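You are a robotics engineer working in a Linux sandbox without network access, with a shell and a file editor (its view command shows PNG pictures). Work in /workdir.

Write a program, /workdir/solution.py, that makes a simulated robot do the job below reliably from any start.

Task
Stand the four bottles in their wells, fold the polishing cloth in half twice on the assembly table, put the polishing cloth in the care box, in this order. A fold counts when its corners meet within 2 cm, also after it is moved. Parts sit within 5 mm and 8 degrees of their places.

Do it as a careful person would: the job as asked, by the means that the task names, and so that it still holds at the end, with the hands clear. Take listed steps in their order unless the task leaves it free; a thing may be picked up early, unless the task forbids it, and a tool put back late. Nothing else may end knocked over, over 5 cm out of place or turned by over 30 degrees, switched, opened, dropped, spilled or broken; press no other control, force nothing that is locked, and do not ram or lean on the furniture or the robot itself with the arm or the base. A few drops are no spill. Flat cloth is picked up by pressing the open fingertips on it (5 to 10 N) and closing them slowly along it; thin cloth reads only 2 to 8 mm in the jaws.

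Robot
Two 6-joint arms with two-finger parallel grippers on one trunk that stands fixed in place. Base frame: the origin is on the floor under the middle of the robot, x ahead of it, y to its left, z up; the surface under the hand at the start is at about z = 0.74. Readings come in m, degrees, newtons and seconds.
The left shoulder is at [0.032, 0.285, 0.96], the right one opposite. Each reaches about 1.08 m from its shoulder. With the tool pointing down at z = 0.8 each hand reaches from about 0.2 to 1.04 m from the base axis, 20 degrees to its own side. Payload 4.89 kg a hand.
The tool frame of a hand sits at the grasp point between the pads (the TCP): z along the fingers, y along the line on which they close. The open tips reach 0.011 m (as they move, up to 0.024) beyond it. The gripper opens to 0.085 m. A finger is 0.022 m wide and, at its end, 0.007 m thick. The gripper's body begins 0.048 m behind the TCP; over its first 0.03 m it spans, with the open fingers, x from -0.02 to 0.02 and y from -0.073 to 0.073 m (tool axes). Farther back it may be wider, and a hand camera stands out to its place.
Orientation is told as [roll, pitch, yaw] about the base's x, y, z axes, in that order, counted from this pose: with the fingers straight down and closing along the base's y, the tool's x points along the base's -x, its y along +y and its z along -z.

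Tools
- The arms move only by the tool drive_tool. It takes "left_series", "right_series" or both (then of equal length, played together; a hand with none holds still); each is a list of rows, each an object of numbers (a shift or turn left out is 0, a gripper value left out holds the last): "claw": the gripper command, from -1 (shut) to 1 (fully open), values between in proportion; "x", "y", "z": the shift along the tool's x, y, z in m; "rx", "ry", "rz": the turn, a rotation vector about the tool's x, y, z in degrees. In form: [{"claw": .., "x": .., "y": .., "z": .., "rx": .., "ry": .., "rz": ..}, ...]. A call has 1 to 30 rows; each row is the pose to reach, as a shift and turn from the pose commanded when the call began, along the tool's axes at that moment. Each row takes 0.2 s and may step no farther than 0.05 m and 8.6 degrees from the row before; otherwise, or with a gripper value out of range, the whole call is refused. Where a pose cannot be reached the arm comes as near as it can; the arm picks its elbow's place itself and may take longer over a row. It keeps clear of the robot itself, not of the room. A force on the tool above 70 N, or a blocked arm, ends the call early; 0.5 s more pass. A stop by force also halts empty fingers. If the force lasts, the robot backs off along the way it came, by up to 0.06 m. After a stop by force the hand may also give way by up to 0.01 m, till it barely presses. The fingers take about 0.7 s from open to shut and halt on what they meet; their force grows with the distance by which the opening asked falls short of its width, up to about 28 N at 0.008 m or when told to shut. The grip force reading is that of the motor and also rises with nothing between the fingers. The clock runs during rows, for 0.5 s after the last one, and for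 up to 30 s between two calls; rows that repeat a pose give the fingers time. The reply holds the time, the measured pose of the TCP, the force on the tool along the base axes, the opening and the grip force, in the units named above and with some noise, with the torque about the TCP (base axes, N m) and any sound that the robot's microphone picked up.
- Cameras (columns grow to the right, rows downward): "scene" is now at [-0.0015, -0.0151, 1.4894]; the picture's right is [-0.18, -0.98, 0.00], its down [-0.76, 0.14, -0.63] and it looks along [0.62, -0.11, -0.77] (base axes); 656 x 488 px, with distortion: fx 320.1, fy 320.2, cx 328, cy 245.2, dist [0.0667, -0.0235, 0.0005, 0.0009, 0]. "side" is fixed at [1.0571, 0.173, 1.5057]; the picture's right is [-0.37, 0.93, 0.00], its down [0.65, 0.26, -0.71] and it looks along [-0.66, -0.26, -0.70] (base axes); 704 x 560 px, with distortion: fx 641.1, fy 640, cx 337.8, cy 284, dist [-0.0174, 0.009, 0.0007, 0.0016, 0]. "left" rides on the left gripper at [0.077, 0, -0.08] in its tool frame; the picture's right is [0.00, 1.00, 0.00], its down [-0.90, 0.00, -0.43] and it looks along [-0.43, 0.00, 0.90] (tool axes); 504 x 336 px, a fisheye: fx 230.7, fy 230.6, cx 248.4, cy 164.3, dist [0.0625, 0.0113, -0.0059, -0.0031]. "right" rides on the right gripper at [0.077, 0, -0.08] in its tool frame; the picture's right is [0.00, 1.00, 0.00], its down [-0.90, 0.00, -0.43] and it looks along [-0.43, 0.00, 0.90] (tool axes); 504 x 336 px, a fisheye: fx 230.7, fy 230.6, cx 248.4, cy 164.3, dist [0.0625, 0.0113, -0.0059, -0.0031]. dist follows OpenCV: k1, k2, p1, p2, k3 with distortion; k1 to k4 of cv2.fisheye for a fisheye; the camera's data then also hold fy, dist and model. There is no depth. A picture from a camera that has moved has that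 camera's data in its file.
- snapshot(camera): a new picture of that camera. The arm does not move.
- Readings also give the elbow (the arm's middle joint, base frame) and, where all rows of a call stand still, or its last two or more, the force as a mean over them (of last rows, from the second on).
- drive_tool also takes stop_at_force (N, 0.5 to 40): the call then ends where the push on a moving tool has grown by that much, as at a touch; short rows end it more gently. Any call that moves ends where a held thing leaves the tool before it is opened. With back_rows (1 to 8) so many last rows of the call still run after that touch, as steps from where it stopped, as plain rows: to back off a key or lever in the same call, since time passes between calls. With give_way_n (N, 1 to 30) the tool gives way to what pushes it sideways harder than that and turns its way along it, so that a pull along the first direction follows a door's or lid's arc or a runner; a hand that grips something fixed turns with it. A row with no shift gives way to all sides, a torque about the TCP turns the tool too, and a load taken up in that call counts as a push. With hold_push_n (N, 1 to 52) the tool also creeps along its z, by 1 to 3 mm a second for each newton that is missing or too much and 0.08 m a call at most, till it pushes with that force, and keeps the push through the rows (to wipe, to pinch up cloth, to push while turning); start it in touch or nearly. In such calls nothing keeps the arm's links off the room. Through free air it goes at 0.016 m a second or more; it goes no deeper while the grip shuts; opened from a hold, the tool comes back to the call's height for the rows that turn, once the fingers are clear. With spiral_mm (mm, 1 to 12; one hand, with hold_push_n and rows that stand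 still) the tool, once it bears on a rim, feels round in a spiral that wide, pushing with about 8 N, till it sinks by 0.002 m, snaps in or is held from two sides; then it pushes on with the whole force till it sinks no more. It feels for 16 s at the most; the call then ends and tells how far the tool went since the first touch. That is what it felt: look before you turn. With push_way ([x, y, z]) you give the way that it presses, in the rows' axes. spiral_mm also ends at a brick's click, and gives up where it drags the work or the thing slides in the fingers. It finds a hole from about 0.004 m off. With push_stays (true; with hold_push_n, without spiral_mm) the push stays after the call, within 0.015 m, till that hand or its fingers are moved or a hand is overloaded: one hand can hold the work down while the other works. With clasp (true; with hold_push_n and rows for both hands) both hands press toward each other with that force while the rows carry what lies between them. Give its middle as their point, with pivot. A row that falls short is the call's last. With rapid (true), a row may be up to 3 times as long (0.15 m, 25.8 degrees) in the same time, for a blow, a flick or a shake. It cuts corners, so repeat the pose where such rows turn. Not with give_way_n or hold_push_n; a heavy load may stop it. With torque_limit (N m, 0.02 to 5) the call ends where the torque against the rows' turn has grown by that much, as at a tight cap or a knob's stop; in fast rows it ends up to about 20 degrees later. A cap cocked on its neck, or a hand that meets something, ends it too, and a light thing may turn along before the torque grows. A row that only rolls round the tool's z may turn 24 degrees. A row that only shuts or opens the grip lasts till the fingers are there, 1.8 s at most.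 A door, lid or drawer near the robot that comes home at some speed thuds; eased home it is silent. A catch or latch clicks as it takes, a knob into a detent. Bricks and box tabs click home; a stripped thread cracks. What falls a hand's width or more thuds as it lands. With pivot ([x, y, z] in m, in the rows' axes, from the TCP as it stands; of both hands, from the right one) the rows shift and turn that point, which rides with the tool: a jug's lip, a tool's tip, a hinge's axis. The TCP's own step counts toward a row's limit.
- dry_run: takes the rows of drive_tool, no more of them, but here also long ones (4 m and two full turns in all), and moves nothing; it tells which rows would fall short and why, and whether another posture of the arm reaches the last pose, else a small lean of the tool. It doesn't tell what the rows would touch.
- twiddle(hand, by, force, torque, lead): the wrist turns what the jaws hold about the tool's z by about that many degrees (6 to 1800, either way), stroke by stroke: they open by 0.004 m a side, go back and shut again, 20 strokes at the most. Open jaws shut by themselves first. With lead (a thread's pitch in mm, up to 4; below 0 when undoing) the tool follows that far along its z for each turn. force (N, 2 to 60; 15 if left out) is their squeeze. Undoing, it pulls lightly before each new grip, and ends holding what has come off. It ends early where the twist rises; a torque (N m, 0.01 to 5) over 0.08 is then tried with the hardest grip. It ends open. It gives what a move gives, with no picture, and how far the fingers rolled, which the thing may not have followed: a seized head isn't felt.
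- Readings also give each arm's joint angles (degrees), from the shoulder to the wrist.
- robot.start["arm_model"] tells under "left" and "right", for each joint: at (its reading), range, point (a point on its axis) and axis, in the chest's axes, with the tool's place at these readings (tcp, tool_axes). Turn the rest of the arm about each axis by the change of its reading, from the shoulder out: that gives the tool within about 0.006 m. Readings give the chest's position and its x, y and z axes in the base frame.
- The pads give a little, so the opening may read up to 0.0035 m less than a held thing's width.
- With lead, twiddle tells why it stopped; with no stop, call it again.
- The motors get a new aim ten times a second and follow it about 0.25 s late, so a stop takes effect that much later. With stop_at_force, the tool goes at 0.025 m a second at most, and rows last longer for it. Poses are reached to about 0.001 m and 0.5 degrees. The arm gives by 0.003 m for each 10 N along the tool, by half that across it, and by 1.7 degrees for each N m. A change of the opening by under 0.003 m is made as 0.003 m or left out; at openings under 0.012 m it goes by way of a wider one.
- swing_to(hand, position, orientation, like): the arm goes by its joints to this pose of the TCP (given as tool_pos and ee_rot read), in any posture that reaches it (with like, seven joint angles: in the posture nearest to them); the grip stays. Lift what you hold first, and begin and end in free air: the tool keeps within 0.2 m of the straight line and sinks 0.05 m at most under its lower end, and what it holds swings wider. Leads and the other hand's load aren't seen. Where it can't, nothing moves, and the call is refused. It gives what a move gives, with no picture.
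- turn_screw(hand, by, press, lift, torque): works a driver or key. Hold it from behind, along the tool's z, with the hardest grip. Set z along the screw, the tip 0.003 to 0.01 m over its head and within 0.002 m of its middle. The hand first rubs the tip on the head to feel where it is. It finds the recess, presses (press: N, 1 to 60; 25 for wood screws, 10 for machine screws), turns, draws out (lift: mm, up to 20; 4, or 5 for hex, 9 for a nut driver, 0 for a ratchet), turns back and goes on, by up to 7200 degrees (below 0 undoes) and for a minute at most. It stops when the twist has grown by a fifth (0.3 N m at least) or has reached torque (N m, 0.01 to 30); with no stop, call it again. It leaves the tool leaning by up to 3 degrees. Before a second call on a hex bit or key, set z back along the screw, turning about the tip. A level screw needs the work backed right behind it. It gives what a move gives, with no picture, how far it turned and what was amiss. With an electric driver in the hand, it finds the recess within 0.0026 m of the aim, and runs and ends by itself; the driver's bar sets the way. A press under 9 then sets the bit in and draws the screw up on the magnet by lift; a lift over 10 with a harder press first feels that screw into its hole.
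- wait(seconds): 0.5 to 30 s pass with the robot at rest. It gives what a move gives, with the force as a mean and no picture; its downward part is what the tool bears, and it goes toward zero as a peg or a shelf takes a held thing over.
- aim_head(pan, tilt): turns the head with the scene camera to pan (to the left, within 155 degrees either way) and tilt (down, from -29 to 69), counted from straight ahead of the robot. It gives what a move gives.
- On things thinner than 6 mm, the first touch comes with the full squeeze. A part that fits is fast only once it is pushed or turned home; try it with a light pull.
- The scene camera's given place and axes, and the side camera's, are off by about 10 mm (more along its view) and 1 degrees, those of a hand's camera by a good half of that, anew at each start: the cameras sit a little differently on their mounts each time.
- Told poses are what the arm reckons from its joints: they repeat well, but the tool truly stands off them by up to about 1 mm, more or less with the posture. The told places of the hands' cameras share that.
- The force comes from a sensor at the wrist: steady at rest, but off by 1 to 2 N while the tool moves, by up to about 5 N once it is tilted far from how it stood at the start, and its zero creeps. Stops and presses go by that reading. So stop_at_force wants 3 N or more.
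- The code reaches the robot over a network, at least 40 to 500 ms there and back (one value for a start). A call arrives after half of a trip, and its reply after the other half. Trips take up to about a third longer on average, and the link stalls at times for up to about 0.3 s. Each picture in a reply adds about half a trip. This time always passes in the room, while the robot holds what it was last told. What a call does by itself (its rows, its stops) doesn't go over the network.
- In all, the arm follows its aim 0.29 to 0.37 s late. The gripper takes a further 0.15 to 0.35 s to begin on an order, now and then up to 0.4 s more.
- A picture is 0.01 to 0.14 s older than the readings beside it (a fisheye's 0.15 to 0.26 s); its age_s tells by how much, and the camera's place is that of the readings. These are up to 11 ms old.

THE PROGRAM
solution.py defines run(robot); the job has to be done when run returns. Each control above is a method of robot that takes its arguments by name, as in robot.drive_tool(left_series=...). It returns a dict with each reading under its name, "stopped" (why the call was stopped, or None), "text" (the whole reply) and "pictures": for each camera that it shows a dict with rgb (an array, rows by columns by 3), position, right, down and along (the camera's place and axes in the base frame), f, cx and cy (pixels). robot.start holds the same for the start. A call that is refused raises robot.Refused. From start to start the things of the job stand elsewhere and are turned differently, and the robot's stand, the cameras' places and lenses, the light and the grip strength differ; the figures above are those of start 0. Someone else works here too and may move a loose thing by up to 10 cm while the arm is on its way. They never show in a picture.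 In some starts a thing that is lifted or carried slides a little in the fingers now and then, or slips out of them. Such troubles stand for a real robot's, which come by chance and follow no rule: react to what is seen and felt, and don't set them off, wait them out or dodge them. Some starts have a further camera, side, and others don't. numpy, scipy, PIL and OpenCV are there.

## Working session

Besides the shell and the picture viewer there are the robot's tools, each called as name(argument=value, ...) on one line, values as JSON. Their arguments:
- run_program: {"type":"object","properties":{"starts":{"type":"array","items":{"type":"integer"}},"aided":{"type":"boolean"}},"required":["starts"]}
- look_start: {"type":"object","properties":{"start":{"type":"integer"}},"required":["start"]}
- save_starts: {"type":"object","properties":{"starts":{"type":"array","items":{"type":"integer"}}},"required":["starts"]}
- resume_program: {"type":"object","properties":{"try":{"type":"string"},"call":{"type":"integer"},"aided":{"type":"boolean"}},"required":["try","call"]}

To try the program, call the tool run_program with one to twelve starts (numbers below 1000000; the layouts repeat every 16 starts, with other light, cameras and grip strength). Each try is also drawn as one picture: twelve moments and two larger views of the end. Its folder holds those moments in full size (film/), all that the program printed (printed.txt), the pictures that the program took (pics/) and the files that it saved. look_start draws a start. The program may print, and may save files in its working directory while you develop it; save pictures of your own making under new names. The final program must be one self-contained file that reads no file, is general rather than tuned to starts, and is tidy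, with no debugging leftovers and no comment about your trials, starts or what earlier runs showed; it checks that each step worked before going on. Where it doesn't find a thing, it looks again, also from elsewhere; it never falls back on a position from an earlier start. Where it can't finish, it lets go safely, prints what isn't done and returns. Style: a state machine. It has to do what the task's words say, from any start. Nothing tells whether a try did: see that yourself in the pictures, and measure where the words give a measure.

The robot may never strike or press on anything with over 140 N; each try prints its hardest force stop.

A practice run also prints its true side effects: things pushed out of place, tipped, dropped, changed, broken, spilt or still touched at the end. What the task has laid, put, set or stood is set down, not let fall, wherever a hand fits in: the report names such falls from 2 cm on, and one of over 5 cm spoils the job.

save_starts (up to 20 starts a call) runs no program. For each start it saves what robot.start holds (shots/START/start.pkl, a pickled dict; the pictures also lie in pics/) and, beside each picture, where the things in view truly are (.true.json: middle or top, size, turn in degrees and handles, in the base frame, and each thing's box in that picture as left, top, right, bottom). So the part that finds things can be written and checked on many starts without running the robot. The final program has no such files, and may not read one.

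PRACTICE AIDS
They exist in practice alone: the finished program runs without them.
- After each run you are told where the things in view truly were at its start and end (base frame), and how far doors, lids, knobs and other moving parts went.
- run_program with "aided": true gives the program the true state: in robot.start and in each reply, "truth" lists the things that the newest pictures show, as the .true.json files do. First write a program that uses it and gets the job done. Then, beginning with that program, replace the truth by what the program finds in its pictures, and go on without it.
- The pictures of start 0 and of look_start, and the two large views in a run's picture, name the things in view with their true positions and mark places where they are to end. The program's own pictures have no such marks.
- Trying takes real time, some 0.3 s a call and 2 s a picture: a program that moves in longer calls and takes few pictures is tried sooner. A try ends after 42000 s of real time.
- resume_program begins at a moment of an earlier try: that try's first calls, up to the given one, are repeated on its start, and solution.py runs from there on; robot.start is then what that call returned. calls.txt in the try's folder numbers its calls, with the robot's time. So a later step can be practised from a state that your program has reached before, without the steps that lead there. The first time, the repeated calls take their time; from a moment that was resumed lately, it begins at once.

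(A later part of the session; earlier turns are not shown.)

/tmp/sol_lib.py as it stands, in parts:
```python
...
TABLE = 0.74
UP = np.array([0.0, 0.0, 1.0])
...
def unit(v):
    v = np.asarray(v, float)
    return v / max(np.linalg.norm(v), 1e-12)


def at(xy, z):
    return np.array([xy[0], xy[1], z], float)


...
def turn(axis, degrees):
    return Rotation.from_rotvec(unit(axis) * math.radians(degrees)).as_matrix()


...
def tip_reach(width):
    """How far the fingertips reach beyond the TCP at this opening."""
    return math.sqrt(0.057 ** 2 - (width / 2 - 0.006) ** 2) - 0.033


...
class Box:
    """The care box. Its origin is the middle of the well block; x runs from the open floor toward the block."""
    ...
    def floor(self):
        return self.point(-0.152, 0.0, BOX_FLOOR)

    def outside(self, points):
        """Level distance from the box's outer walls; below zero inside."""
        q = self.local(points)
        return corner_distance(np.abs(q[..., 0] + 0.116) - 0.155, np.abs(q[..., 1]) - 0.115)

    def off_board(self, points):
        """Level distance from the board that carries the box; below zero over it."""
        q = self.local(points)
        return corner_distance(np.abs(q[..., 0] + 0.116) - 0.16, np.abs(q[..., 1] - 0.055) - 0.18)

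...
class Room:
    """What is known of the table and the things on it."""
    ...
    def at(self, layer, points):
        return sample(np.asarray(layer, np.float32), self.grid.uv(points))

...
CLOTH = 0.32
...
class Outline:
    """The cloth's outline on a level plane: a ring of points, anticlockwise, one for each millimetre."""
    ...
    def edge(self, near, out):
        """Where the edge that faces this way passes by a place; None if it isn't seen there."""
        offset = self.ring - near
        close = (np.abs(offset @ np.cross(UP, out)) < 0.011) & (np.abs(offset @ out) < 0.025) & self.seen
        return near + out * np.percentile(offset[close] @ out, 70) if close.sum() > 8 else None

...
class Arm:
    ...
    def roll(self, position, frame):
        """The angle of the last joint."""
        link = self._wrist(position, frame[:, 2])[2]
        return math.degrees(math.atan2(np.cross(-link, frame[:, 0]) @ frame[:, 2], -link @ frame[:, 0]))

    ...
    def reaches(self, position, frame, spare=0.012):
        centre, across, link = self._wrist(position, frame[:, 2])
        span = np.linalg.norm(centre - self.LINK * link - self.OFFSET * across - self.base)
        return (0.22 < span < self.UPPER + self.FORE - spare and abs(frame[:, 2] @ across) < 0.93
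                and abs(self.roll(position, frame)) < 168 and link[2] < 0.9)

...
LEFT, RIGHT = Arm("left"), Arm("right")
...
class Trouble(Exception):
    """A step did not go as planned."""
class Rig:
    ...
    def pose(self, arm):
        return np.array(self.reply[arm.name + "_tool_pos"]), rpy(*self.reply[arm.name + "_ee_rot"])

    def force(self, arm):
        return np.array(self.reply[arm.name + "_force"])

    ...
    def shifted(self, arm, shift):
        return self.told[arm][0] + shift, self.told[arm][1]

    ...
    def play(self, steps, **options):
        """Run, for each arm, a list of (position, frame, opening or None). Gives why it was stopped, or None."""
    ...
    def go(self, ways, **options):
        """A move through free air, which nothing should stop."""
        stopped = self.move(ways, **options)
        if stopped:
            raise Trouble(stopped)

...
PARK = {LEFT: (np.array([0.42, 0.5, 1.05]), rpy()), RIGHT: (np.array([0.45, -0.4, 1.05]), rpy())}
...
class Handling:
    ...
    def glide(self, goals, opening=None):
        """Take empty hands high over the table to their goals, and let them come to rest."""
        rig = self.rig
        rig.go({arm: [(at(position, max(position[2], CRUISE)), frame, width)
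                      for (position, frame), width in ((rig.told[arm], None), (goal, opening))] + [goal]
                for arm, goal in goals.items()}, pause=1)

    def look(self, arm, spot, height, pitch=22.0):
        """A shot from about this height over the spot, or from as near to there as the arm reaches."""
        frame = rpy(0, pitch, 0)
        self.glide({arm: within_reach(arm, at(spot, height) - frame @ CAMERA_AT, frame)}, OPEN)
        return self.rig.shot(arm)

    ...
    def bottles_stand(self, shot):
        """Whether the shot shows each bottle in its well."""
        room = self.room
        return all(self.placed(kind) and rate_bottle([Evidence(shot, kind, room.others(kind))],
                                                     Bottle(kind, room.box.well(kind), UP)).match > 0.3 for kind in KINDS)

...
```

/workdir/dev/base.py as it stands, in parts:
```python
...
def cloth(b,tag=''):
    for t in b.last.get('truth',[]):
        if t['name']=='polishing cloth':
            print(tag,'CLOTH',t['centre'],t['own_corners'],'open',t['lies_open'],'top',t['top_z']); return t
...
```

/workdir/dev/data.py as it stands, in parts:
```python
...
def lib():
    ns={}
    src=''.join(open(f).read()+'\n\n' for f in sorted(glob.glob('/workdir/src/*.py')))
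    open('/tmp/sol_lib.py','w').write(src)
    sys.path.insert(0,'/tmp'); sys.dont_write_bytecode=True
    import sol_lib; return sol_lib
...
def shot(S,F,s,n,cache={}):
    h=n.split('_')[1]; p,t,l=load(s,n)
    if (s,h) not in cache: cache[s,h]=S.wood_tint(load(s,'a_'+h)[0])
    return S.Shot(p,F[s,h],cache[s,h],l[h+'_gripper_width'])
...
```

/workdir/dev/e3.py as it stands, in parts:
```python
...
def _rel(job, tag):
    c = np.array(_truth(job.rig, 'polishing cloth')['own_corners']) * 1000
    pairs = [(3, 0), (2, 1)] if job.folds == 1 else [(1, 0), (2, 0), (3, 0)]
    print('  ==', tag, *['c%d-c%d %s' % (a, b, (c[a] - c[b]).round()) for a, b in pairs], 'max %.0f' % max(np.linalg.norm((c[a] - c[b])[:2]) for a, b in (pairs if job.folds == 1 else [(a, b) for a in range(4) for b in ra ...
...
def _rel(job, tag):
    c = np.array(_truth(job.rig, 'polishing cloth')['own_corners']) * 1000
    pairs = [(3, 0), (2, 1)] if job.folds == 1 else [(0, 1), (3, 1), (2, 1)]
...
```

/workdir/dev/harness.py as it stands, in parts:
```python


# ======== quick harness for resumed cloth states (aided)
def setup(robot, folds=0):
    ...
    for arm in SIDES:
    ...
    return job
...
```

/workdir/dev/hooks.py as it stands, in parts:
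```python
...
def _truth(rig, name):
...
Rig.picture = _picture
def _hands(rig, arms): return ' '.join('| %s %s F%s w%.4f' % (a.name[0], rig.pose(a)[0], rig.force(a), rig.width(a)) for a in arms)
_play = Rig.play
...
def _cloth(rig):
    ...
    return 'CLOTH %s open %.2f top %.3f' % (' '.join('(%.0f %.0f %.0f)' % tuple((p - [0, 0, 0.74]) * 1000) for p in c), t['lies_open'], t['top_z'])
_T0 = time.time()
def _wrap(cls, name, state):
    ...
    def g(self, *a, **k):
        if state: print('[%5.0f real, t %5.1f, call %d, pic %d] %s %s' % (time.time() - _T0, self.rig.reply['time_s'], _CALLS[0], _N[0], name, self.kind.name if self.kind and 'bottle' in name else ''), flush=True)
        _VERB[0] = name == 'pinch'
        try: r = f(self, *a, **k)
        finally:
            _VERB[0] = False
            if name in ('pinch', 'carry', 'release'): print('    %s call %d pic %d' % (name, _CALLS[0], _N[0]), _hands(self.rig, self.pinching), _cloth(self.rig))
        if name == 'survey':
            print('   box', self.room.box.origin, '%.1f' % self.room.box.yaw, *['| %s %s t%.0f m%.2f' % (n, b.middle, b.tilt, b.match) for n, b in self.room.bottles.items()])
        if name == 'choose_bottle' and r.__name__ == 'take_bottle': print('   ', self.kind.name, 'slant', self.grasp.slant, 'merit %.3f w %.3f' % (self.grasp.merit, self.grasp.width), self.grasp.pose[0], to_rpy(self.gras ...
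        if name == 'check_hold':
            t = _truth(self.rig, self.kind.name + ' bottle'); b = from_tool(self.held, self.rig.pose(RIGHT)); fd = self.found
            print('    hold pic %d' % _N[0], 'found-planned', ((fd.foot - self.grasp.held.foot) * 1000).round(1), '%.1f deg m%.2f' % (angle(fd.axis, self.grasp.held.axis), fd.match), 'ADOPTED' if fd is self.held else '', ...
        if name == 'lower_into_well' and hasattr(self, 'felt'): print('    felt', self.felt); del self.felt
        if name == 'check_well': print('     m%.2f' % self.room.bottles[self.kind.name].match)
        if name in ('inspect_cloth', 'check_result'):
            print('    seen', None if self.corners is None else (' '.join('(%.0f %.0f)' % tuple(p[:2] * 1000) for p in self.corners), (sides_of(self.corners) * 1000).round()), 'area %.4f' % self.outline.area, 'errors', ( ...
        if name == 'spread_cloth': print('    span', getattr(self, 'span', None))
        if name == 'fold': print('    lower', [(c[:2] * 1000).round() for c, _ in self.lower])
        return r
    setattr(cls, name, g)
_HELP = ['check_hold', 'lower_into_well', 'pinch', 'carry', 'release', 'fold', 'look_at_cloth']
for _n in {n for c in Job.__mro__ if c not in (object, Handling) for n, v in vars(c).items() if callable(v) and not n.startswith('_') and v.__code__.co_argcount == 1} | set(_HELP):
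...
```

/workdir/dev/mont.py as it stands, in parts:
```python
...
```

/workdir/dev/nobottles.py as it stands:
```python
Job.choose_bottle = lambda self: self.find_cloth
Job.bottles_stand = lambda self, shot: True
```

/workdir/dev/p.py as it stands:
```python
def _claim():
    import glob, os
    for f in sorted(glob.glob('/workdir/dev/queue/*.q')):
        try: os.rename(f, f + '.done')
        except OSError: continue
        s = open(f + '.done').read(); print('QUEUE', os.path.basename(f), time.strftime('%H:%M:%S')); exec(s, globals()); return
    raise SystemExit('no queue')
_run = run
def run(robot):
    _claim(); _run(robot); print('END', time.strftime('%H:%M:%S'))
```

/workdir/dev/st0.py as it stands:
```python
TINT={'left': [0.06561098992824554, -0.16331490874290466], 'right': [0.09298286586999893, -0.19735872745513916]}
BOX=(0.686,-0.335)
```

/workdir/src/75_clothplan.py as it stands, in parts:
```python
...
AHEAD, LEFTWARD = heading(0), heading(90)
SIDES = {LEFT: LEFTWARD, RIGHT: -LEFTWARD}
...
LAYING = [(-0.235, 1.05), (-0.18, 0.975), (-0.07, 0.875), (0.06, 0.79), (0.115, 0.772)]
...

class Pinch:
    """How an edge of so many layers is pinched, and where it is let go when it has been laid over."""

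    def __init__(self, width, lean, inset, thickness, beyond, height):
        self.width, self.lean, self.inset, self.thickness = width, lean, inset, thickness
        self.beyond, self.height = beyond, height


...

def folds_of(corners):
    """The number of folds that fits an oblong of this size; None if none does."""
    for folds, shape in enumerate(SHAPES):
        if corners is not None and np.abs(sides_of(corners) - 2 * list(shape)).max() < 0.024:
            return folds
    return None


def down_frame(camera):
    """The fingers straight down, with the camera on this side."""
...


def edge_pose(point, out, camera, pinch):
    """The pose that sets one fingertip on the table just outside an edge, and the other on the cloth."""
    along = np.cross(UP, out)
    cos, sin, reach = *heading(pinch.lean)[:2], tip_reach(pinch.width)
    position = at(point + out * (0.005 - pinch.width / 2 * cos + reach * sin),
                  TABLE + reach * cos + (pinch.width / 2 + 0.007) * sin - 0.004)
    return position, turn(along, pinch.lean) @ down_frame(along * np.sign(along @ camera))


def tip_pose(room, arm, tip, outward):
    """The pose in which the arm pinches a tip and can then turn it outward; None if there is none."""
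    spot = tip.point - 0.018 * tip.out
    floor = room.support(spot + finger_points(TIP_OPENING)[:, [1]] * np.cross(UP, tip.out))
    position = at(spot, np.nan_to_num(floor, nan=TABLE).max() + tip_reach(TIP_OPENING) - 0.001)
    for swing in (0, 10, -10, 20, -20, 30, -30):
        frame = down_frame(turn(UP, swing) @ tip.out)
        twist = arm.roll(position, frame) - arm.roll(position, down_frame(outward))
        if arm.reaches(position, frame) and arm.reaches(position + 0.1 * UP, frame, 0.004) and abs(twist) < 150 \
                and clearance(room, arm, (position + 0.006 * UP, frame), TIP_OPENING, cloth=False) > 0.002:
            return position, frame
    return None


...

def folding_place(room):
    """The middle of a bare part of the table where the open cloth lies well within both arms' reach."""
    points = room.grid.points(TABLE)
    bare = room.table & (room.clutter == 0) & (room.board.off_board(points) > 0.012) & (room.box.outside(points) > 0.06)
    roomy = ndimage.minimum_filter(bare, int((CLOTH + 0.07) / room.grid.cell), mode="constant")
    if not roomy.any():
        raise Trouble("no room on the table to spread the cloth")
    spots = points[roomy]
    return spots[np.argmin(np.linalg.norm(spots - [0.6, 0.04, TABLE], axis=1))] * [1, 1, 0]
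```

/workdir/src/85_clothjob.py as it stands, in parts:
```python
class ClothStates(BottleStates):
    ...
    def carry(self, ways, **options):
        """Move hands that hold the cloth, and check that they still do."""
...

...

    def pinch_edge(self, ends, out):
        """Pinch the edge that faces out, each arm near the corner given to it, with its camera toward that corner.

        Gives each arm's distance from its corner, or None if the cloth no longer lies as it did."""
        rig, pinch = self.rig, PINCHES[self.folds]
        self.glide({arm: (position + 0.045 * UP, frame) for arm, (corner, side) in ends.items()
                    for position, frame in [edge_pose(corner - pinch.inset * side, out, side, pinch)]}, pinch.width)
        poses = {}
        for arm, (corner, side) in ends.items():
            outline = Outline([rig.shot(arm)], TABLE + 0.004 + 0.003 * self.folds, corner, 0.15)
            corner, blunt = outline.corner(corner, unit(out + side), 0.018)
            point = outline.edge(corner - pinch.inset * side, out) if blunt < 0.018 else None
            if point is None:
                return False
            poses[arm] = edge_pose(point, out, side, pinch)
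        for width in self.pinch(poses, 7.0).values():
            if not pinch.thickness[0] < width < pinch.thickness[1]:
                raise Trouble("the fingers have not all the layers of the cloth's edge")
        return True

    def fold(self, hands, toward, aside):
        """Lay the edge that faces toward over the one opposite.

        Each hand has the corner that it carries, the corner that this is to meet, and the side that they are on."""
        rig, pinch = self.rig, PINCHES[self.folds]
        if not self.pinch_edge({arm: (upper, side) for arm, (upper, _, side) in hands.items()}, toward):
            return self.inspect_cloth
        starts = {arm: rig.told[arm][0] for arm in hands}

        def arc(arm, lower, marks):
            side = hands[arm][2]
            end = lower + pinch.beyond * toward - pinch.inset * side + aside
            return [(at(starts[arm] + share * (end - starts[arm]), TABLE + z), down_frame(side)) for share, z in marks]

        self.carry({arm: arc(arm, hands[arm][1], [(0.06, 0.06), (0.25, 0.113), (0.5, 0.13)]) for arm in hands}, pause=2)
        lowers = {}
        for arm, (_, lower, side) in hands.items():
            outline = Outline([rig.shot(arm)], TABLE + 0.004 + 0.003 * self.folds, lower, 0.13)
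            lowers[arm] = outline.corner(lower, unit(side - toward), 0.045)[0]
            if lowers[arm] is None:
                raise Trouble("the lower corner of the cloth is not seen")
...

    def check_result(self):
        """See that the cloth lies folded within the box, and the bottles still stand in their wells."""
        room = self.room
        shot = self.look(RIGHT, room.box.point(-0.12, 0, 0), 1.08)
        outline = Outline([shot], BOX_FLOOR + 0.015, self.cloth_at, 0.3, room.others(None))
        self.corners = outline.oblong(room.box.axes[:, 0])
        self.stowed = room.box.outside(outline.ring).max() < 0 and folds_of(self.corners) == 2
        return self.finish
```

```bash
cd /workdir && cp -r src dev/src_v1 && python3 - <<'E'
import re
p='src/75_clothplan.py'; s=open(p).read()
a=s.index('class Pinch:'); b=s.index('def folds_of')
s=s[:a]+'''# The outer fingertip's way in a fold: its share of the way, its height and the hand's lean.
RISING = [(0.06, 0.038, 6), (0.25, 0.093, 6), (0.5, 0.117, 6)]
SINKING = [(0.78, 0.09, 6), (0.88, 0.062, 6), (0.96, 0.027, 8)]
# Its way as it draws the folded cloth off the table: outward and up. Then in the box: leftward of the middle and up.
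PEELING = [(0.015, 0.045, -13), (0.05, 0.085, -15)]
STOWING = [(0.16, 0.075, -15), (0.09, 0.075, -15), (0.04, 0.07, -15), (0.0, 0.06, -10), (-0.03, 0.042, 0)]
PIN_LEAN = 10


class Pinch:
    """How an edge of so many layers is pinched, and how it is laid down again.

    The outer fingertip comes to rest at the height pin, with a flap of cloth beyond it that falls flat."""

    def __init__(self, width, lean, inset, thickness, flap, pin, opening):
        self.width, self.lean, self.inset, self.thickness = width, lean, inset, thickness
        self.flap, self.pin, self.opening = flap, pin, opening


PINCHES = [Pinch(width=0.036, lean=6, inset=0.047, thickness=(0.0015, 0.009), flap=0.036, pin=0.006, opening=0.05),
           Pinch(width=0.048, lean=8, inset=0.06, thickness=(0.005, 0.017), flap=0.05, pin=0.016, opening=0.068),
           Pinch(width=0.054, lean=13, inset=0.078, thickness=(0.008, 0.03), flap=0.044, pin=0.024, opening=0.058)]


'''+s[b:]
a=s.index('def edge_pose'); b=s.index('def tip_pose')
s=s[:a]+'''def finger_pose(point, out, camera, lean, width):
    """The pose in which the fingers close along out, with the outer one's tip at the point and, by lean, the lower."""
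    along = np.cross(UP, out)
    frame = turn(along, lean) @ down_frame(along * np.sign(along @ camera))
    return point - tip_reach(width) * frame[:, 2] - width / 2 * np.sign(frame[:, 1] @ out) * frame[:, 1], frame


def edge_pose(point, out, camera, pinch):
    """The pose that presses one fingertip on the table just outside an edge, and the other on the cloth."""
    tip = at(point + 0.005 * out, TABLE + 0.007 * math.sin(math.radians(pinch.lean)) - 0.004)
    return finger_pose(tip, out, camera, pinch.lean, pinch.width)


'''+s[b:]
a=s.index('def folding_place')
s=s[:a]+'''def folding_place(room):
    """The middle of a bare part of the table where both arms reach the open cloth, in line with the box if they can."""
    points = room.grid.points(TABLE)
    bare = room.table & (room.clutter == 0) & (room.board.off_board(points) > 0.012) & (room.box.outside(points) > 0.06)
    spots = points[ndimage.minimum_filter(bare, int((CLOTH + 0.07) / room.grid.cell), mode="constant")]
    wish = room.box.floor + CLOTH / 4 * AHEAD
    for spot in spots[np.argsort(np.linalg.norm((spots - wish) * [2, 1, 0], axis=1))]:
        if all(arm.reaches(*edge_pose(spot + 0.19 * AHEAD + 0.11 * side, AHEAD, side, PINCHES[0]), spare=0.025)
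               for arm, side in SIDES.items()):
            return spot * [1, 1, 0]
    raise Trouble("no room on the table to spread the cloth")
'''
open(p,'w').write(s)

p='src/85_clothjob.py'; s=open(p).read()
a=s.index('    def pinch_edge'); b=s.index('    def check_result')
s=s[:a]+'''    def pinch_edge(self, ends, out):
        """Pinch the edge that faces out, each arm near the corner given to it, with its camera toward that corner.

        False if the cloth no longer lies as it did."""
        rig, pinch = self.rig, PINCHES[self.folds]
        self.glide({arm: (position + 0.045 * UP, frame) for arm, (corner, side) in ends.items()
                    for position, frame in [edge_pose(corner - pinch.inset * side, out, side, pinch)]}, pinch.width)
        poses = {}
        for arm, (corner, side) in ends.items():
            outline = Outline([rig.shot(arm)], TABLE + 0.004 + 0.003 * self.folds, corner, 0.15)
            corner, blunt = outline.corner(corner, unit(out + side), 0.018)
            point = outline.edge(corner - pinch.inset * side, out) if blunt < 0.018 else None
            if point is None:
                return False
            poses[arm] = edge_pose(point, out, side, pinch)
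        for width in self.pinch(poses, 7.0).values():
            if not pinch.thickness[0] < width < pinch.thickness[1]:
                raise Trouble("the fingers have not all the layers of the cloth's edge")
        return True

    def lay_down(self, pins, out):
        """Set each outer fingertip on its pin's place and keep it there while the other finger lets the flap fall."""
        rig, pinch = self.rig, PINCHES[self.folds]
        self.carry({arm: [finger_pose(point, out, side, PIN_LEAN, rig.width(arm))] for arm, (point, side) in pins.items()},
                   step=0.012)
        for _ in range(3):
            steps = {}
            for arm, (point, side) in pins.items():
                widths = [rig.width(arm), *np.linspace(max(0.013, rig.width(arm) + 0.004), pinch.opening, 9)]
                steps[arm] = [(*finger_pose(point, out, side, PIN_LEAN, width), asked)
                              for width, asked in zip(widths + widths[-1:], widths[1:] + 2 * widths[-1:])]
            if not rig.play(steps):
                break
        self.pinching = []
        rig.go({arm: [rig.shifted(arm, 0.09 * UP)] for arm in pins})

    def fold(self, hands, toward, aside):
        """Lay the edge that faces toward over the one opposite.

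        Each hand has the corner that it carries, the corner that this is to meet, and the side that they are on."""
        rig, pinch = self.rig, PINCHES[self.folds]
        if not self.pinch_edge({arm: (upper, side) for arm, (upper, _, side) in hands.items()}, toward):
            return self.inspect_cloth
        starts = {arm: rig.told[arm][0] for arm in hands}
        lowers = {arm: lower for arm, (_, lower, _) in hands.items()}

        def pin(arm):
            return at(lowers[arm] + pinch.flap * toward - pinch.inset * hands[arm][2] + aside, TABLE + pinch.pin)

        def arc(marks, raised):
            return {arm: [finger_pose(at(starts[arm] + share * (pin(arm) - starts[arm]), TABLE + raised + z), toward,
                                      hands[arm][2], lean, rig.width(arm)) for share, z, lean in marks] for arm in hands}

        self.carry(arc(RISING, 0.0), pause=1)
        for arm, (_, lower, side) in hands.items():
            outline = Outline([rig.shot(arm)], TABLE + 0.004 + 0.003 * self.folds, lower, 0.13)
            lowers[arm] = outline.corner(lower, unit(side - toward), 0.045)[0]
            if lowers[arm] is None:
                raise Trouble("the lower corner of the cloth is not seen")
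        self.carry(arc(SINKING, pinch.pin), step=0.03)
        self.lay_down({arm: (pin(arm), hands[arm][2]) for arm in hands}, toward)
        self.folds += 1
        self.lower = [(lower, toward) for lower in lowers.values()]
        self.cloth_at = self.cloth_at - CLOTH / 4 * toward
        return self.inspect_cloth

    def first_fold(self):
        """Both hands bring the far edge onto the near one.

        The upper layer is set a little to the left, as it will be the inner one of the second fold."""
        near_right, far_right, far_left, near_left = self.corners
        left = unit(far_left + near_left - far_right - near_right)
        return self.fold({LEFT: (far_left, near_left, left), RIGHT: (far_right, near_right, -left)},
                         np.cross(left, UP), 0.004 * left)

    def second_fold(self):
        """The right hand brings the right edge onto the left one, so that the new crease faces the box."""
        near_right, _, _, near_left = self.corners
        right = unit(near_right - near_left)
        self.glide({LEFT: PARK[LEFT]})
        return self.fold({RIGHT: (near_right, near_left, np.cross(right, UP))}, right, np.zeros(3))

    def check_box(self):
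        """Before the cloth is taken up, see that the box and the bottles are where they were."""
        self.glide({LEFT: PARK[LEFT]})
        return self.stow_cloth if self.bottles_stand(self.look(RIGHT, self.room.box.point(-0.1, 0, 0), 1.1)) else self.survey

    def stow_cloth(self):
        """Pinch the middle of the last crease and draw the cloth, low and flat, over the rim onto the floor of the box."""
        rig, box, pinch = self.rig, self.room.box, PINCHES[2]
        near_right, far_right, _, _ = self.corners
        ahead = unit(far_right - near_right)
        right = np.cross(ahead, UP)
        if not self.pinch_edge({RIGHT: (near_right, -ahead)}, right):
            return self.inspect_cloth
        start, width, (ahead_in_box, left) = rig.told[RIGHT][0], rig.width(RIGHT), box.axes.T[:2]
        self.carry({RIGHT: [finger_pose(at(start + x * right, TABLE + z), -right, -ahead, lean, width)
                            for x, z, lean in PEELING]
                    + [finger_pose(box.floor + y * left + z * UP, left, -ahead_in_box, lean, width)
                       for y, z, lean in STOWING]}, step=0.03)
        self.lay_down({RIGHT: (box.floor + (pinch.flap - CLOTH / 4) * left + pinch.pin * UP, -ahead_in_box)}, left)
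        self.cloth_at = box.floor * [1, 1, 0]
        return self.check_result

'''+s[b:]
open(p,'w').write(s)
E
cat > dev/t_reach.py <<'E'
import sys; sys.path.insert(0,'/workdir/dev')
from data import *
S=lib(); globals().update({k:v for k,v in vars(S).items() if not k.startswith('_')})
for tx,ty in sorted({(.76,-.14),(.81,-.29),(.86,-.09),(.86,-.19),(.76,-.09),(.66,-.29),(.76,-.24),(.71,-.24),(.71,-.09),(.66,-.09),(.86,-.29)}):
    room=Room(); room.box=room.board=Box((tx-0.074,ty-0.195),0.0); P=room.grid.points(TABLE)
    room.table=(P[...,0]>tx-0.39)&(P[...,0]<tx+0.39)&(abs(P[...,1]-ty)<0.75)
    p=folding_place(room); bad=[]
    def chk(n,arm,pose):
        if not arm.reaches(*pose): bad.append('%s(roll %.0f)'%(n,arm.roll(*pose)))
        return round(arm.roll(*pose))
    for arm,side in SIDES.items():
        for x,z in LAYING+[(-0.24,1.09)]: chk('lay%s'%arm.name[0],arm,(at(p+x*AHEAD+0.14*side,z),down_frame(side)))
    r=[]
    for dy in(-0.16,0,0.13):
        for sw in (-8,8): r.append(chk('f2',RIGHT,finger_pose(at(p-0.1*AHEAD+dy*LEFTWARD,0.75+0.12*(dy==0)),turn(UP,sw)@-LEFTWARD,-AHEAD,8,0.01)))
    for y,z,lean in STOWING: r.append(chk('stow',RIGHT,finger_pose(room.box.floor+y*LEFTWARD+z*UP,LEFTWARD,-AHEAD,lean,0.01)))
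    r.append(chk('sq',RIGHT,(room.box.point(-0.22,0.07,0.8),down_frame(np.array([-1,1,0.])))))
    print(tx,ty,p[:2],'off %.3f'%(p[0]-0.08-room.box.floor[0]),bad,r)
E
python3 -B dev/t_reach.py
```

```text
0.66 -0.29 [ 0.515 -0.04 ] off 0.001 ['sq(roll 21)'] [18, 1, 38, 22, 50, 33, -17, -28, -35, -37, -34, 21]
0.66 -0.09 [0.515 0.16 ] off 0.001 [] [42, 26, 54, 38, 61, 45, 14, 4, -4, -7, -4, 59]
0.71 -0.24 [0.565 0.01 ] off 0.001 [] [23, 7, 40, 24, 50, 34, -8, -18, -25, -26, -24, 33]
0.71 -0.09 [0.565 0.16 ] off 0.001 [] [39, 23, 51, 35, 58, 42, 13, 3, -4, -6, -4, 57]
0.76 -0.24 [0.615 0.01 ] off 0.001 [] [22, 5, 38, 21, 47, 31, -7, -16, -22, -24, -21, 35]
0.76 -0.14 [0.615 0.11 ] off 0.001 [] [32, 16, 45, 29, 53, 37, 5, -3, -10, -12, -9, 49]
0.76 -0.09 [0.615 0.16 ] off 0.001 [] [37, 20, 49, 32, 56, 39, 11, 3, -3, -5, -3, 56]
0.81 -0.29 [ 0.665 -0.04 ] off 0.001 [] [15, -1, 31, 15, 41, 25, -12, -20, -25, -27, -25, 29]
0.86 -0.29 [ 0.68 -0.04] off -0.034 [] [15, -1, 31, 14, 41, 24, -11, -18, -23, -24, -22, 31]
0.86 -0.19 [0.67 0.06] off -0.044 [] [25, 9, 39, 23, 48, 31, -1, -8, -13, -15, -13, 42]Traceback (most recent call last):
  File "/workdir/dev/t_reach.py", line 7, in <module>
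    p=folding_place(room); bad=[]
  File "/tmp/sol_lib.py", line 1443, in folding_place
    raise Trouble("no room on the table to spread the cloth")
sol_lib.Trouble: no room on the table to spread the cloth
```

```bash
cd /workdir && python3 - <<'E'
p='src/75_clothplan.py'; s=open(p).read()
a=s.index('def folding_place')
s=s[:a]+'''def folding_place(room):
    """The middle of a bare part of the table where both arms reach the open cloth, in line with the box if it can be."""
    points = room.grid.points(TABLE)
    bare = room.table & (room.clutter == 0) & (room.board.off_board(points) > 0.004) & (room.box.outside(points) > 0.06)
    spots = points[ndimage.minimum_filter(bare, int((CLOTH + 0.065) / room.grid.cell), mode="constant")] * [1, 1, 0]
    if not len(spots):
        raise Trouble("no room on the table to spread the cloth")
    cost = np.linalg.norm((spots - room.box.floor - CLOTH / 4 * AHEAD) * [2, 1, 0], axis=1)
    for arm, side in SIDES.items():
        cost += 10 * np.maximum(np.linalg.norm((spots + 0.16 * AHEAD + 0.11 * side - arm.base)[:, :2], axis=1) - 0.86, 0)
    return spots[np.argmin(cost)]
'''
open(p,'w').write(s)
p='dev/t_reach.py'; s=open(p).read()
s=s.replace("    r=[]\n","    r=[]\n    for arm,side in SIDES.items():\n        r.append([m for m in range(140,260,5) if arm.reaches(*edge_pose(p+m/1000*AHEAD+0.11*side,AHEAD,side,PINCHES[0]),spare=0.004)][-1:])\n")
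open(p,'w').write(s)
p='dev/hooks.py'; s=open(p).read()
s=s.replace("if name in ('pinch', 'carry', 'release'):","if name == 'lay_down': _rel(self)\n            if name in ('pinch', 'carry', 'release'):")
s=s.replace("_VERB[0] = name == 'pinch'","_VERB[0] = name in ('pinch', 'lay_down')")
s=s.replace("'release', 'fold',","'release', 'lay_down', 'fold',")
s=s.replace("_T0 = time.time()","""def _rel(job, tag=''):
    t = _truth(job.rig, 'polishing cloth')
    if not t: return
    c = np.array(t['own_corners']) * 1000
    half = max(np.linalg.norm((c[a] - c[b])[:2]) for a in range(4) for b in range(a)) > 120
    pairs = [(a, b) for a in range(4) for b in range(4) if a != b and np.linalg.norm((c[a] - c[b])[:2]) < 120 and (c[a, 2], a) > (c[b, 2], b)]
    low = np.argsort(c[:, 2])
    show = sorted(pairs, key=lambda p: -c[p[0], 1]) if half else [(a, low[0]) for a in low[:0:-1]]
    print('  ==', tag, *['c%d-c%d %s' % (a, b, (c[a] - c[b]).round()) for a, b in show], 'max %.0f' % max([0] + [np.linalg.norm((c[a] - c[b])[:2]) for a, b in pairs]), _cloth(job.rig))
_T0 = time.time()""")
s=s.replace("def _hands(rig, arms): return ' '.join('| %s %s F%s w%.4f' % (a.name[0], rig.pose(a)[0], rig.force(a), rig.width(a)) for a in arms)",
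"def _hands(rig, arms): return ' '.join('%s(%.0f %.0f %.0f)F(%.1f %.1f %.1f)w%.1f' % (a.name[0], *((rig.pose(a)[0] - [0, 0, .74]) * 1000), *rig.force(a), rig.width(a) * 1000) for a in arms)")
open(p,'w').write(s)
open('dev/e11.py','w').write('''
FOLDS = 0; STOP = ['second_fold']
def run(robot):
    job = setup(robot, FOLDS); job.fold_is_true = lambda f: True
    state = job.inspect_cloth
    while state is not None and state.__name__ not in STOP + ['spread_cloth']: state = state()
''')
E
python3 -B dev/t_reach.py; dev/build.sh dev/hooks.py dev/nobottles.py dev/harness.py dev/st0.py dev/e11.py dev/p.py; rm dev/queue/*; for i in a b; do echo "pass" > dev/queue/f1$i.q; done
```

```text
0.66 -0.29 [ 0.515 -0.055] off 0.001 ['sq(roll 21)'] [[255], [255], 15, -1, 37, 20, 49, 32, -17, -28, -35, -37, -34, 21]
0.66 -0.09 [0.515 0.145] off 0.001 [] [[255], [255], 41, 24, 53, 37, 61, 44, 14, 4, -4, -7, -4, 59]
0.71 -0.24 [ 0.565 -0.005] off 0.001 [] [[255], [255], 21, 5, 39, 22, 49, 33, -8, -18, -25, -26, -24, 33]
0.71 -0.09 [0.565 0.145] off 0.001 [] [[255], [255], 38, 21, 50, 34, 58, 41, 13, 3, -4, -6, -4, 57]
0.76 -0.24 [ 0.615 -0.005] off 0.001 [] [[255], [255], 20, 4, 36, 20, 46, 30, -7, -16, -22, -24, -21, 35]
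0.76 -0.14 [0.615 0.095] off 0.001 [] [[255], [255], 31, 14, 44, 28, 52, 36, 5, -3, -10, -12, -9, 49]
0.76 -0.09 [0.615 0.145] off 0.001 [] [[255], [225], 35, 19, 48, 31, 55, 39, 11, 3, -3, -5, -3, 56]
0.81 -0.29 [ 0.665 -0.055] off 0.001 [] [[220], [255], 13, -3, 30, 13, 40, 24, -12, -20, -25, -27, -25, 29]
0.86 -0.29 [ 0.675 -0.055] off -0.039 [] [[210], [250], 13, -3, 29, 13, 40, 23, -11, -18, -23, -24, -22, 31]
0.86 -0.19 [0.68  0.045] off -0.034 [] [[245], [210], 24, 7, 37, 21, 46, 30, -1, -8, -13, -15, -13, 42]
0.86 -0.09 [0.665 0.145] off -0.049 [] [[255], [175], 33, 17, 45, 29, 52, 36, 9, 3, -3, -4, -3, 54]
2108 solution.py
```

resume_program(try="015_start0", call=92, aided=true)

```text
start 0: the program ran to its end; ended at 184 s after 23 calls; force stops 0; side effects: none; picture: runs/037_start0/film.png
truly, at the start (base frame, m): sealer bottle middle [0.554, -0.173, 0.806], turned 78.0 degrees; cleaner bottle middle [0.687, -0.127, 0.814], turned -17.0 degrees; polish bottle middle [0.613, -0.171, 0.799], turned -77.0 degrees; filler bottle middle [0.471, -0.179, 0.793], turned 16.0 degrees; polishing cloth middle [0.538, 0.115, 0.765], its own corners [[0.608, 0.18, 0.744], [0.549, 0.093, 0.742], [0.456, 0.205, 0.744], [0.628, 0.05, 0.751]], 20% lying open; assembly table top [0.76, -0.14, 0.74], turned -90.0 degrees; care box top [0.534, -0.335, 0.756], turned -90.0 degrees; care box middle [0.57, -0.335, 0.774], turned -90.0 degrees; care kit board middle [0.57, -0.28, 0.746], turned -90.0 degrees
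truly, at the end (base frame, m): sealer bottle middle [0.687, -0.253, 0.81], turned 118.0 degrees; cleaner bottle middle [0.687, -0.312, 0.818], turned -6.0 degrees; polish bottle middle [0.687, -0.371, 0.803], turned -87.0 degrees; filler bottle middle [0.687, -0.421, 0.797], turned 26.0 degrees; polishing cloth middle [0.531, 0.11, 0.746], its own corners [[0.455, -0.056, 0.743], [0.445, 0.259, 0.743], [0.45, 0.26, 0.749], [0.46, -0.049, 0.754]], 52% lying open; assembly table top [0.76, -0.14, 0.74], turned -90.0 degrees; care box top [0.534, -0.335, 0.756], turned -90.0 degrees; care kit board middle [0.57, -0.28, 0.746], turned -90.0 degrees; care box middle [0.57, -0.335, 0.774], turned -90.0 degrees
QUEUE f1a.q 13:49:53
[   44 real, t 157.1, call 4, pic 2] inspect_cloth 
    seen ('(451 -54) (758 -42) (759 275) (446 260)', array([308., 317., 313., 315.])) area 0.0965 errors [] stowed False CLOTH (448 -60 3) (443 263 3) (756 272 3) (756 -44 3) open 0.99 top 0.748
[   62 real, t 161.3, call 7, pic 4] first_fold 
      play {} l(750 230 37)F(0.0 0.2 0.5)w36.5 r(751 1 37)F(-0.5 0.3 0.2)w35.9 
      play {} l(750 230 24)F(0.0 1.2 7.1)w36.9 r(751 1 25)F(-0.8 -0.6 6.7)w36.5 
      play {} l(751 230 26)F(-0.8 1.1 8.5)w2.9 r(750 2 26)F(-2.3 1.1 6.8)w4.4 
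    pinch call 13 pic 6 l(751 230 26)F(-0.8 1.1 8.5)w2.9 r(750 2 26)F(-2.3 1.1 6.8)w4.4 CLOTH (457 -55 3) (455 265 3) (758 273 15) (761 -32 14) open 0.96 top 0.766
    carry call 14 pic 6 l(617 224 141)F(0.4 0.3 -1.0)w2.9 r(618 -1 142)F(0.1 0.5 0.1)w4.4 CLOTH (456 -55 3) (455 265 3) (625 267 130) (620 -37 128) open 0.59 top 0.876
    carry call 17 pic 8 l(504 225 56)F(1.6 -0.1 -0.1)w2.9 r(503 -4 57)F(0.2 1.2 0.1)w4.4 CLOTH (456 -55 3) (455 265 3) (498 270 47) (514 -38 44) open 0.52 top 0.795
    carry call 18 pic 8 l(495 224 31)F(1.4 -1.4 4.8)w2.9 r(495 -4 32)F(0.9 1.1 2.9)w4.4 CLOTH (456 -55 3) (448 258 3) (478 261 31) (506 -38 20) open 0.52 top 0.771
  ==  c2-c1 [5. 1. 6.] c3-c0 [ 5.  7. 11.] max 9 CLOTH (455 -56 3) (445 259 3) (450 260 9) (460 -49 14) open 0.52 top 0.758
    lower [array([456., 267.]), array([457., -55.])]
[  291 real, t 181.1, call 20, pic 8] inspect_cloth 
    seen ('(457 -52) (615 -42) (606 280) (447 264)', array([159., 322., 160., 317.])) area 0.0506 errors [] stowed False CLOTH (455 -56 3) (445 259 3) (450 260 9) (460 -49 14) open 0.52 top 0.758
END 13:54:38
```

resume_program(try="015_start0", call=92, aided=true)

```text
start 0: the program ran to its end; ended at 183 s after 23 calls; force stops 0; side effects: none; picture: runs/038_start0/film.png
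truly, at the start (base frame, m): sealer bottle middle [0.554, -0.173, 0.806], turned 78.0 degrees; cleaner bottle middle [0.687, -0.127, 0.814], turned -17.0 degrees; polish bottle middle [0.613, -0.171, 0.799], turned -77.0 degrees; filler bottle middle [0.471, -0.179, 0.793], turned 16.0 degrees; polishing cloth middle [0.538, 0.115, 0.765], its own corners [[0.608, 0.18, 0.744], [0.549, 0.093, 0.742], [0.456, 0.205, 0.744], [0.628, 0.05, 0.751]], 20% lying open; assembly table top [0.76, -0.14, 0.74], turned -90.0 degrees; care box top [0.534, -0.335, 0.756], turned -90.0 degrees; care box middle [0.57, -0.335, 0.774], turned -90.0 degrees; care kit board middle [0.57, -0.28, 0.746], turned -90.0 degrees
truly, at the end (base frame, m): sealer bottle middle [0.687, -0.253, 0.81], turned 118.0 degrees; cleaner bottle middle [0.687, -0.312, 0.818], turned -6.0 degrees; polish bottle middle [0.687, -0.371, 0.803], turned -87.0 degrees; filler bottle middle [0.687, -0.421, 0.797], turned 26.0 degrees; polishing cloth middle [0.531, 0.111, 0.746], its own corners [[0.456, -0.058, 0.743], [0.446, 0.259, 0.743], [0.45, 0.264, 0.749], [0.459, -0.047, 0.751]], 52% lying open; assembly table top [0.76, -0.14, 0.74], turned -90.0 degrees; care box top [0.534, -0.335, 0.756], turned -90.0 degrees; care kit board middle [0.57, -0.28, 0.746], turned -90.0 degrees; care box middle [0.57, -0.335, 0.774], turned -90.0 degrees
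QUEUE f1b.q 13:55:30
[   27 real, t 157.0, call 4, pic 2] inspect_cloth 
    seen ('(451 -54) (758 -44) (759 276) (446 260)', array([307., 321., 314., 314.])) area 0.0969 errors [] stowed False CLOTH (448 -60 3) (443 263 3) (756 272 3) (756 -44 3) open 0.99 top 0.748
[   36 real, t 160.9, call 7, pic 4] first_fold 
      play {} l(749 229 37)F(-0.6 0.3 -0.1)w36.5 r(750 2 38)F(0.0 0.3 -0.3)w35.9 
      play {} l(750 229 24)F(-0.7 1.0 6.7)w36.9 r(750 2 25)F(-0.8 -0.9 5.9)w36.5 
      play {} l(749 229 26)F(-2.2 0.3 9.1)w3.2 r(750 2 26)F(-1.8 1.3 6.9)w4.4 
    pinch call 13 pic 6 l(749 229 26)F(-2.2 0.3 9.1)w3.2 r(750 2 26)F(-1.8 1.3 6.9)w4.4 CLOTH (458 -56 3) (454 264 3) (751 275 19) (763 -29 18) open 0.95 top 0.766
    carry call 14 pic 6 l(616 222 140)F(1.4 0.3 -1.0)w2.9 r(619 -1 141)F(0.3 0.6 -0.4)w4.4 CLOTH (457 -57 3) (454 264 3) (629 267 130) (621 -35 129) open 0.60 top 0.873
    carry call 17 pic 8 l(504 224 56)F(0.4 -1.8 0.1)w2.9 r(506 -5 58)F(-0.1 2.1 0.0)w4.4 CLOTH (457 -57 3) (454 264 3) (496 270 49) (503 -38 45) open 0.52 top 0.789
    carry call 18 pic 8 l(496 224 31)F(1.6 -2.1 5.7)w2.9 r(498 -5 32)F(0.7 2.2 3.2)w4.4 CLOTH (456 -56 3) (449 259 3) (484 267 30) (494 -38 19) open 0.51 top 0.770
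  ==  c2-c1 [4. 5. 6.] c3-c0 [ 3. 11.  8.] max 11 CLOTH (456 -58 3) (446 259 3) (450 264 9) (459 -47 11) open 0.52 top 0.762
    lower [array([456., 266.]), array([459., -56.])]
[  242 real, t 180.7, call 20, pic 8] inspect_cloth 
    seen ('(458 -53) (617 -42) (608 280) (450 268)', array([159., 322., 159., 321.])) area 0.0506 errors [] stowed False CLOTH (456 -58 3) (446 259 3) (450 264 9) (459 -47 11) open 0.52 top 0.762
END 13:59:38
```

```bash
cd /workdir && sed -i 's/flap=0.036, pin=0.006/flap=0.033, pin=0.006/; ' src/75_clothplan.py && sed -i 's/np.cross(left, UP), 0.004 \* left)/np.cross(left, UP), 0.005 * left)/' src/85_clothjob.py && dev/build.sh dev/hooks.py dev/nobottles.py dev/harness.py dev/st0.py dev/e11.py dev/p.py; ls dev/queue; for i in a b; do echo "STOP=['finish']" > dev/queue/f2$i.q; done
```

```text
2108 solution.py
f1a.q.done
f1b.q.done
```

resume_program(try="015_start0", call=92, aided=true)

```text
start 0: the program ran to its end; ended at 241 s after 52 calls; force stops 0; side effects: none; picture: runs/039_start0/film.png
truly, at the start (base frame, m): sealer bottle middle [0.554, -0.173, 0.806], turned 78.0 degrees; cleaner bottle middle [0.687, -0.127, 0.814], turned -17.0 degrees; polish bottle middle [0.613, -0.171, 0.799], turned -77.0 degrees; filler bottle middle [0.471, -0.179, 0.793], turned 16.0 degrees; polishing cloth middle [0.538, 0.115, 0.765], its own corners [[0.608, 0.18, 0.744], [0.549, 0.093, 0.742], [0.456, 0.205, 0.744], [0.628, 0.05, 0.751]], 20% lying open; assembly table top [0.76, -0.14, 0.74], turned -90.0 degrees; care box top [0.534, -0.335, 0.756], turned -90.0 degrees; care box middle [0.57, -0.335, 0.774], turned -90.0 degrees; care kit board middle [0.57, -0.28, 0.746], turned -90.0 degrees
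truly, at the end (base frame, m): sealer bottle middle [0.687, -0.253, 0.81], turned 118.0 degrees; cleaner bottle middle [0.687, -0.312, 0.818], turned -6.0 degrees; polish bottle middle [0.687, -0.371, 0.803], turned -87.0 degrees; filler bottle middle [0.687, -0.421, 0.797], turned 26.0 degrees; polishing cloth middle [0.53, -0.334, 0.769], its own corners [[0.444, -0.271, 0.777], [0.449, -0.259, 0.759], [0.454, -0.259, 0.765], [0.455, -0.258, 0.771]], 27% lying open; assembly table top [0.76, -0.14, 0.74], turned -90.0 degrees; care box top [0.534, -0.335, 0.756], turned -90.0 degrees; care box middle [0.57, -0.335, 0.774], turned -90.0 degrees; care kit board middle [0.57, -0.28, 0.746], turned -90.0 degrees; purple t-shirt middle [0.737, -0.708, 0.784], its own corners (two of the hem, then the upper outer ends) [[0.745, -0.802, 0.743], [0.719, -0.698, 0.742], [0.866, -0.789, 0.752], [0.678, -0.777, 0.741]], the middle of its top edge [0.769, -0.598, 0.745], 12% lying open
0.8, call 20, pic 8] inspect_cloth 
    seen ('(456 -48) (615 -43) (612 279) (452 270)', array([159., 322., 160., 318.])) area 0.0500 errors [] stowed False CLOTH (453 -55 3) (450 257 3) (456 266 8) (456 -43 16) open 0.52 top 0.760
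[  356 real, t 182.7, call 23, pic 10] second_fold 
      play {} r(512 -32 38)F(-0.2 0.3 -0.1)w48.5 
      play {} r(512 -32 25)F(-1.7 -0.2 6.2)w48.8 
      play {} r(513 -31 27)F(-0.5 3.7 10.8)w15.2 
    pinch call 29 pic 11 r(513 -31 27)F(-0.5 3.7 10.8)w15.2 CLOTH (469 -59 25) (448 246 3) (454 254 8) (464 -42 38) open 0.50 top 0.778
    carry call 30 pic 11 r(512 99 142)F(0.0 0.1 -0.9)w7.2 CLOTH (473 70 137) (448 244 3) (454 252 8) (462 116 155) open 0.32 top 0.895
    carry call 32 pic 12 r(511 196 68)F(-0.3 0.4 -0.5)w7.2 CLOTH (470 168 59) (448 244 3) (454 252 8) (459 209 80) open 0.27 top 0.820
    carry call 33 pic 12 r(511 205 42)F(0.0 -0.3 3.4)w7.6 CLOTH (469 178 33) (448 244 3) (455 252 8) (461 222 57) open 0.27 top 0.799
  ==  c0-c1 [ 9.  8. 19.] c3-c1 [10. 16. 11.] c2-c1 [7. 9. 5.] max 19 CLOTH (458 253 22) (449 245 3) (456 254 8) (459 261 14) open 0.27 top 0.784
    lower [array([451., 255.])]
[  627 real, t 206.4, call 35, pic 12] inspect_cloth 
    seen ('(452 98) (614 103) (611 263) (453 261)', array([162., 160., 157., 163.])) area 0.0257 errors [] stowed False CLOTH (458 253 22) (449 245 3) (456 254 8) (459 261 14) open 0.27 top 0.784
[  643 real, t 210.5, call 38, pic 14] check_box 
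[  688 real, t 218.2, call 41, pic 15] stow_cloth 
      play {} r(534 112 40)F(0.1 0.3 -0.1)w54.3 
      play {} r(534 112 26)F(-0.9 -0.6 7.2)w54.7 
      play {} r(535 113 32)F(1.1 -1.1 15.6)w13.1 
    pinch call 46 pic 16 r(535 113 32)F(1.1 -1.1 15.6)w13.1 CLOTH (459 240 23) (450 233 3) (457 241 8) (459 248 15) open 0.25 top 0.783
    carry call 47 pic 16 r(535 -372 83)F(-0.4 0.7 -0.7)w10.1 CLOTH (444 -270 37) (449 -258 19) (454 -258 25) (454 -257 31) open 0.22 top 0.830
    carry call 48 pic 16 r(534 -372 66)F(-0.4 0.7 -0.3)w9.7 CLOTH (444 -270 37) (449 -259 19) (454 -258 25) (455 -258 31) open 0.23 top 0.815
  ==  c0-c1 [ -5. -12.  18.] c3-c1 [ 6.  1. 12.] c2-c1 [5. 0. 6.] max 17 CLOTH (444 -271 37) (449 -259 19) (454 -259 25) (455 -258 31) open 0.27 top 0.795
[ 1011 real, t 238.2, call 50, pic 16] check_result 
    seen ('(451 -418) (613 -405) (608 -244) (439 -266)', array([162., 160., 170., 152.])) area 0.0257 errors [] stowed True CLOTH (444 -271 37) (449 -259 19) (454 -259 25) (455 -258 31) open 0.27 top 0.795
END 14:24:25
```

resume_program(try="015_start0", call=92, aided=true)

```text
start 0: the program ran to its end; ended at 245 s after 52 calls; force stops 0; side effects: none; picture: runs/040_start0/film.png
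truly, at the start (base frame, m): sealer bottle middle [0.554, -0.173, 0.806], turned 78.0 degrees; cleaner bottle middle [0.687, -0.127, 0.814], turned -17.0 degrees; polish bottle middle [0.613, -0.171, 0.799], turned -77.0 degrees; filler bottle middle [0.471, -0.179, 0.793], turned 16.0 degrees; polishing cloth middle [0.538, 0.115, 0.765], its own corners [[0.608, 0.18, 0.744], [0.549, 0.093, 0.742], [0.456, 0.205, 0.744], [0.628, 0.05, 0.751]], 20% lying open; assembly table top [0.76, -0.14, 0.74], turned -90.0 degrees; care box top [0.534, -0.335, 0.756], turned -90.0 degrees; care box middle [0.57, -0.335, 0.774], turned -90.0 degrees; care kit board middle [0.57, -0.28, 0.746], turned -90.0 degrees
truly, at the end (base frame, m): sealer bottle middle [0.687, -0.253, 0.81], turned 118.0 degrees; cleaner bottle middle [0.687, -0.312, 0.818], turned -6.0 degrees; polish bottle middle [0.687, -0.371, 0.803], turned -87.0 degrees; filler bottle middle [0.687, -0.421, 0.797], turned 26.0 degrees; polishing cloth middle [0.532, -0.336, 0.769], its own corners [[0.442, -0.275, 0.778], [0.453, -0.265, 0.759], [0.452, -0.266, 0.765], [0.457, -0.258, 0.774]], 27% lying open; assembly table top [0.76, -0.14, 0.74], turned -90.0 degrees; care box top [0.534, -0.335, 0.756], turned -90.0 degrees; care box middle [0.57, -0.335, 0.774], turned -90.0 degrees; care kit board middle [0.57, -0.28, 0.746], turned -90.0 degrees; purple t-shirt middle [0.737, -0.708, 0.784], its own corners (two of the hem, then the upper outer ends) [[0.745, -0.802, 0.743], [0.719, -0.698, 0.742], [0.866, -0.789, 0.752], [0.678, -0.777, 0.741]], the middle of its top edge [0.769, -0.598, 0.745], 12% lying open
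 call 20, pic 8] inspect_cloth 
    seen ('(454 -47) (612 -41) (622 277) (462 275)', array([158., 319., 160., 322.])) area 0.0514 errors [] stowed False CLOTH (453 -52 3) (461 270 3) (460 269 9) (454 -42 13) open 0.52 top 0.759
[  351 real, t 187.1, call 23, pic 10] second_fold 
      play {} r(513 -29 38)F(0.1 0.2 -0.2)w48.5 
      play {} r(513 -29 25)F(-1.4 -0.2 6.9)w48.8 
      play {} r(514 -29 28)F(-0.7 0.8 11.5)w8.7 
    pinch call 29 pic 11 r(514 -29 28)F(-0.7 0.8 11.5)w8.7 CLOTH (470 -58 21) (457 250 3) (456 250 9) (466 -41 41) open 0.50 top 0.781
    carry call 30 pic 11 r(517 98 142)F(-0.2 0.2 -0.2)w7.2 CLOTH (473 66 132) (457 250 3) (456 250 9) (460 110 155) open 0.32 top 0.895
    carry call 32 pic 12 r(515 194 68)F(0.0 0.5 -0.5)w7.2 CLOTH (471 164 56) (457 250 3) (456 250 9) (458 205 81) open 0.27 top 0.821
    carry call 33 pic 12 r(516 202 42)F(-0.4 -0.1 3.2)w7.6 CLOTH (471 173 29) (457 250 3) (456 249 9) (465 226 59) open 0.27 top 0.799
  ==  c0-c1 [-6. -4. 23.] c3-c1 [ 3. 12. 14.] c2-c1 [-1.  0.  6.] max 18 CLOTH (450 246 26) (456 250 3) (455 250 9) (459 262 17) open 0.28 top 0.778
    lower [array([457., 255.])]
[  617 real, t 210.6, call 35, pic 12] inspect_cloth 
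    seen ('(449 101) (613 104) (617 262) (457 260)', array([164., 158., 160., 160.])) area 0.0265 errors [] stowed False CLOTH (450 246 26) (456 250 3) (455 250 9) (459 262 17) open 0.28 top 0.778
[  630 real, t 214.6, call 38, pic 14] check_box 
[  649 real, t 222.4, call 41, pic 15] stow_cloth 
      play {} r(531 111 40)F(0.2 0.8 -0.2)w54.3 
      play {} r(531 111 27)F(-1.6 -0.3 6.3)w54.7 
      play {} r(531 114 31)F(0.4 3.7 11.8)w13.7 
    pinch call 46 pic 16 r(531 114 31)F(0.4 3.7 11.8)w13.7 CLOTH (454 233 28) (460 237 3) (459 238 9) (463 249 17) open 0.24 top 0.785
    carry call 47 pic 16 r(535 -372 84)F(-0.2 0.8 -0.3)w11.6 CLOTH (442 -275 38) (453 -264 19) (452 -266 25) (456 -258 34) open 0.23 top 0.827
    carry call 48 pic 16 r(535 -372 66)F(-0.4 0.4 -0.2)w11.2 CLOTH (442 -275 38) (453 -265 19) (452 -266 25) (456 -258 34) open 0.24 top 0.814
  ==  c0-c1 [-11. -10.  19.] c3-c1 [ 4.  7. 15.] c2-c1 [-1. -1.  6.] max 23 CLOTH (442 -275 38) (453 -265 19) (452 -266 25) (457 -258 34) open 0.27 top 0.794
[  892 real, t 242.7, call 50, pic 16] check_result 
    seen ('(455 -422) (616 -405) (610 -251) (439 -278)', array([162., 154., 173., 144.])) area 0.0265 errors [] stowed True CLOTH (442 -275 38) (453 -265 19) (452 -266 25) (457 -258 34) open 0.27 top 0.794
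END 14:40:35
```

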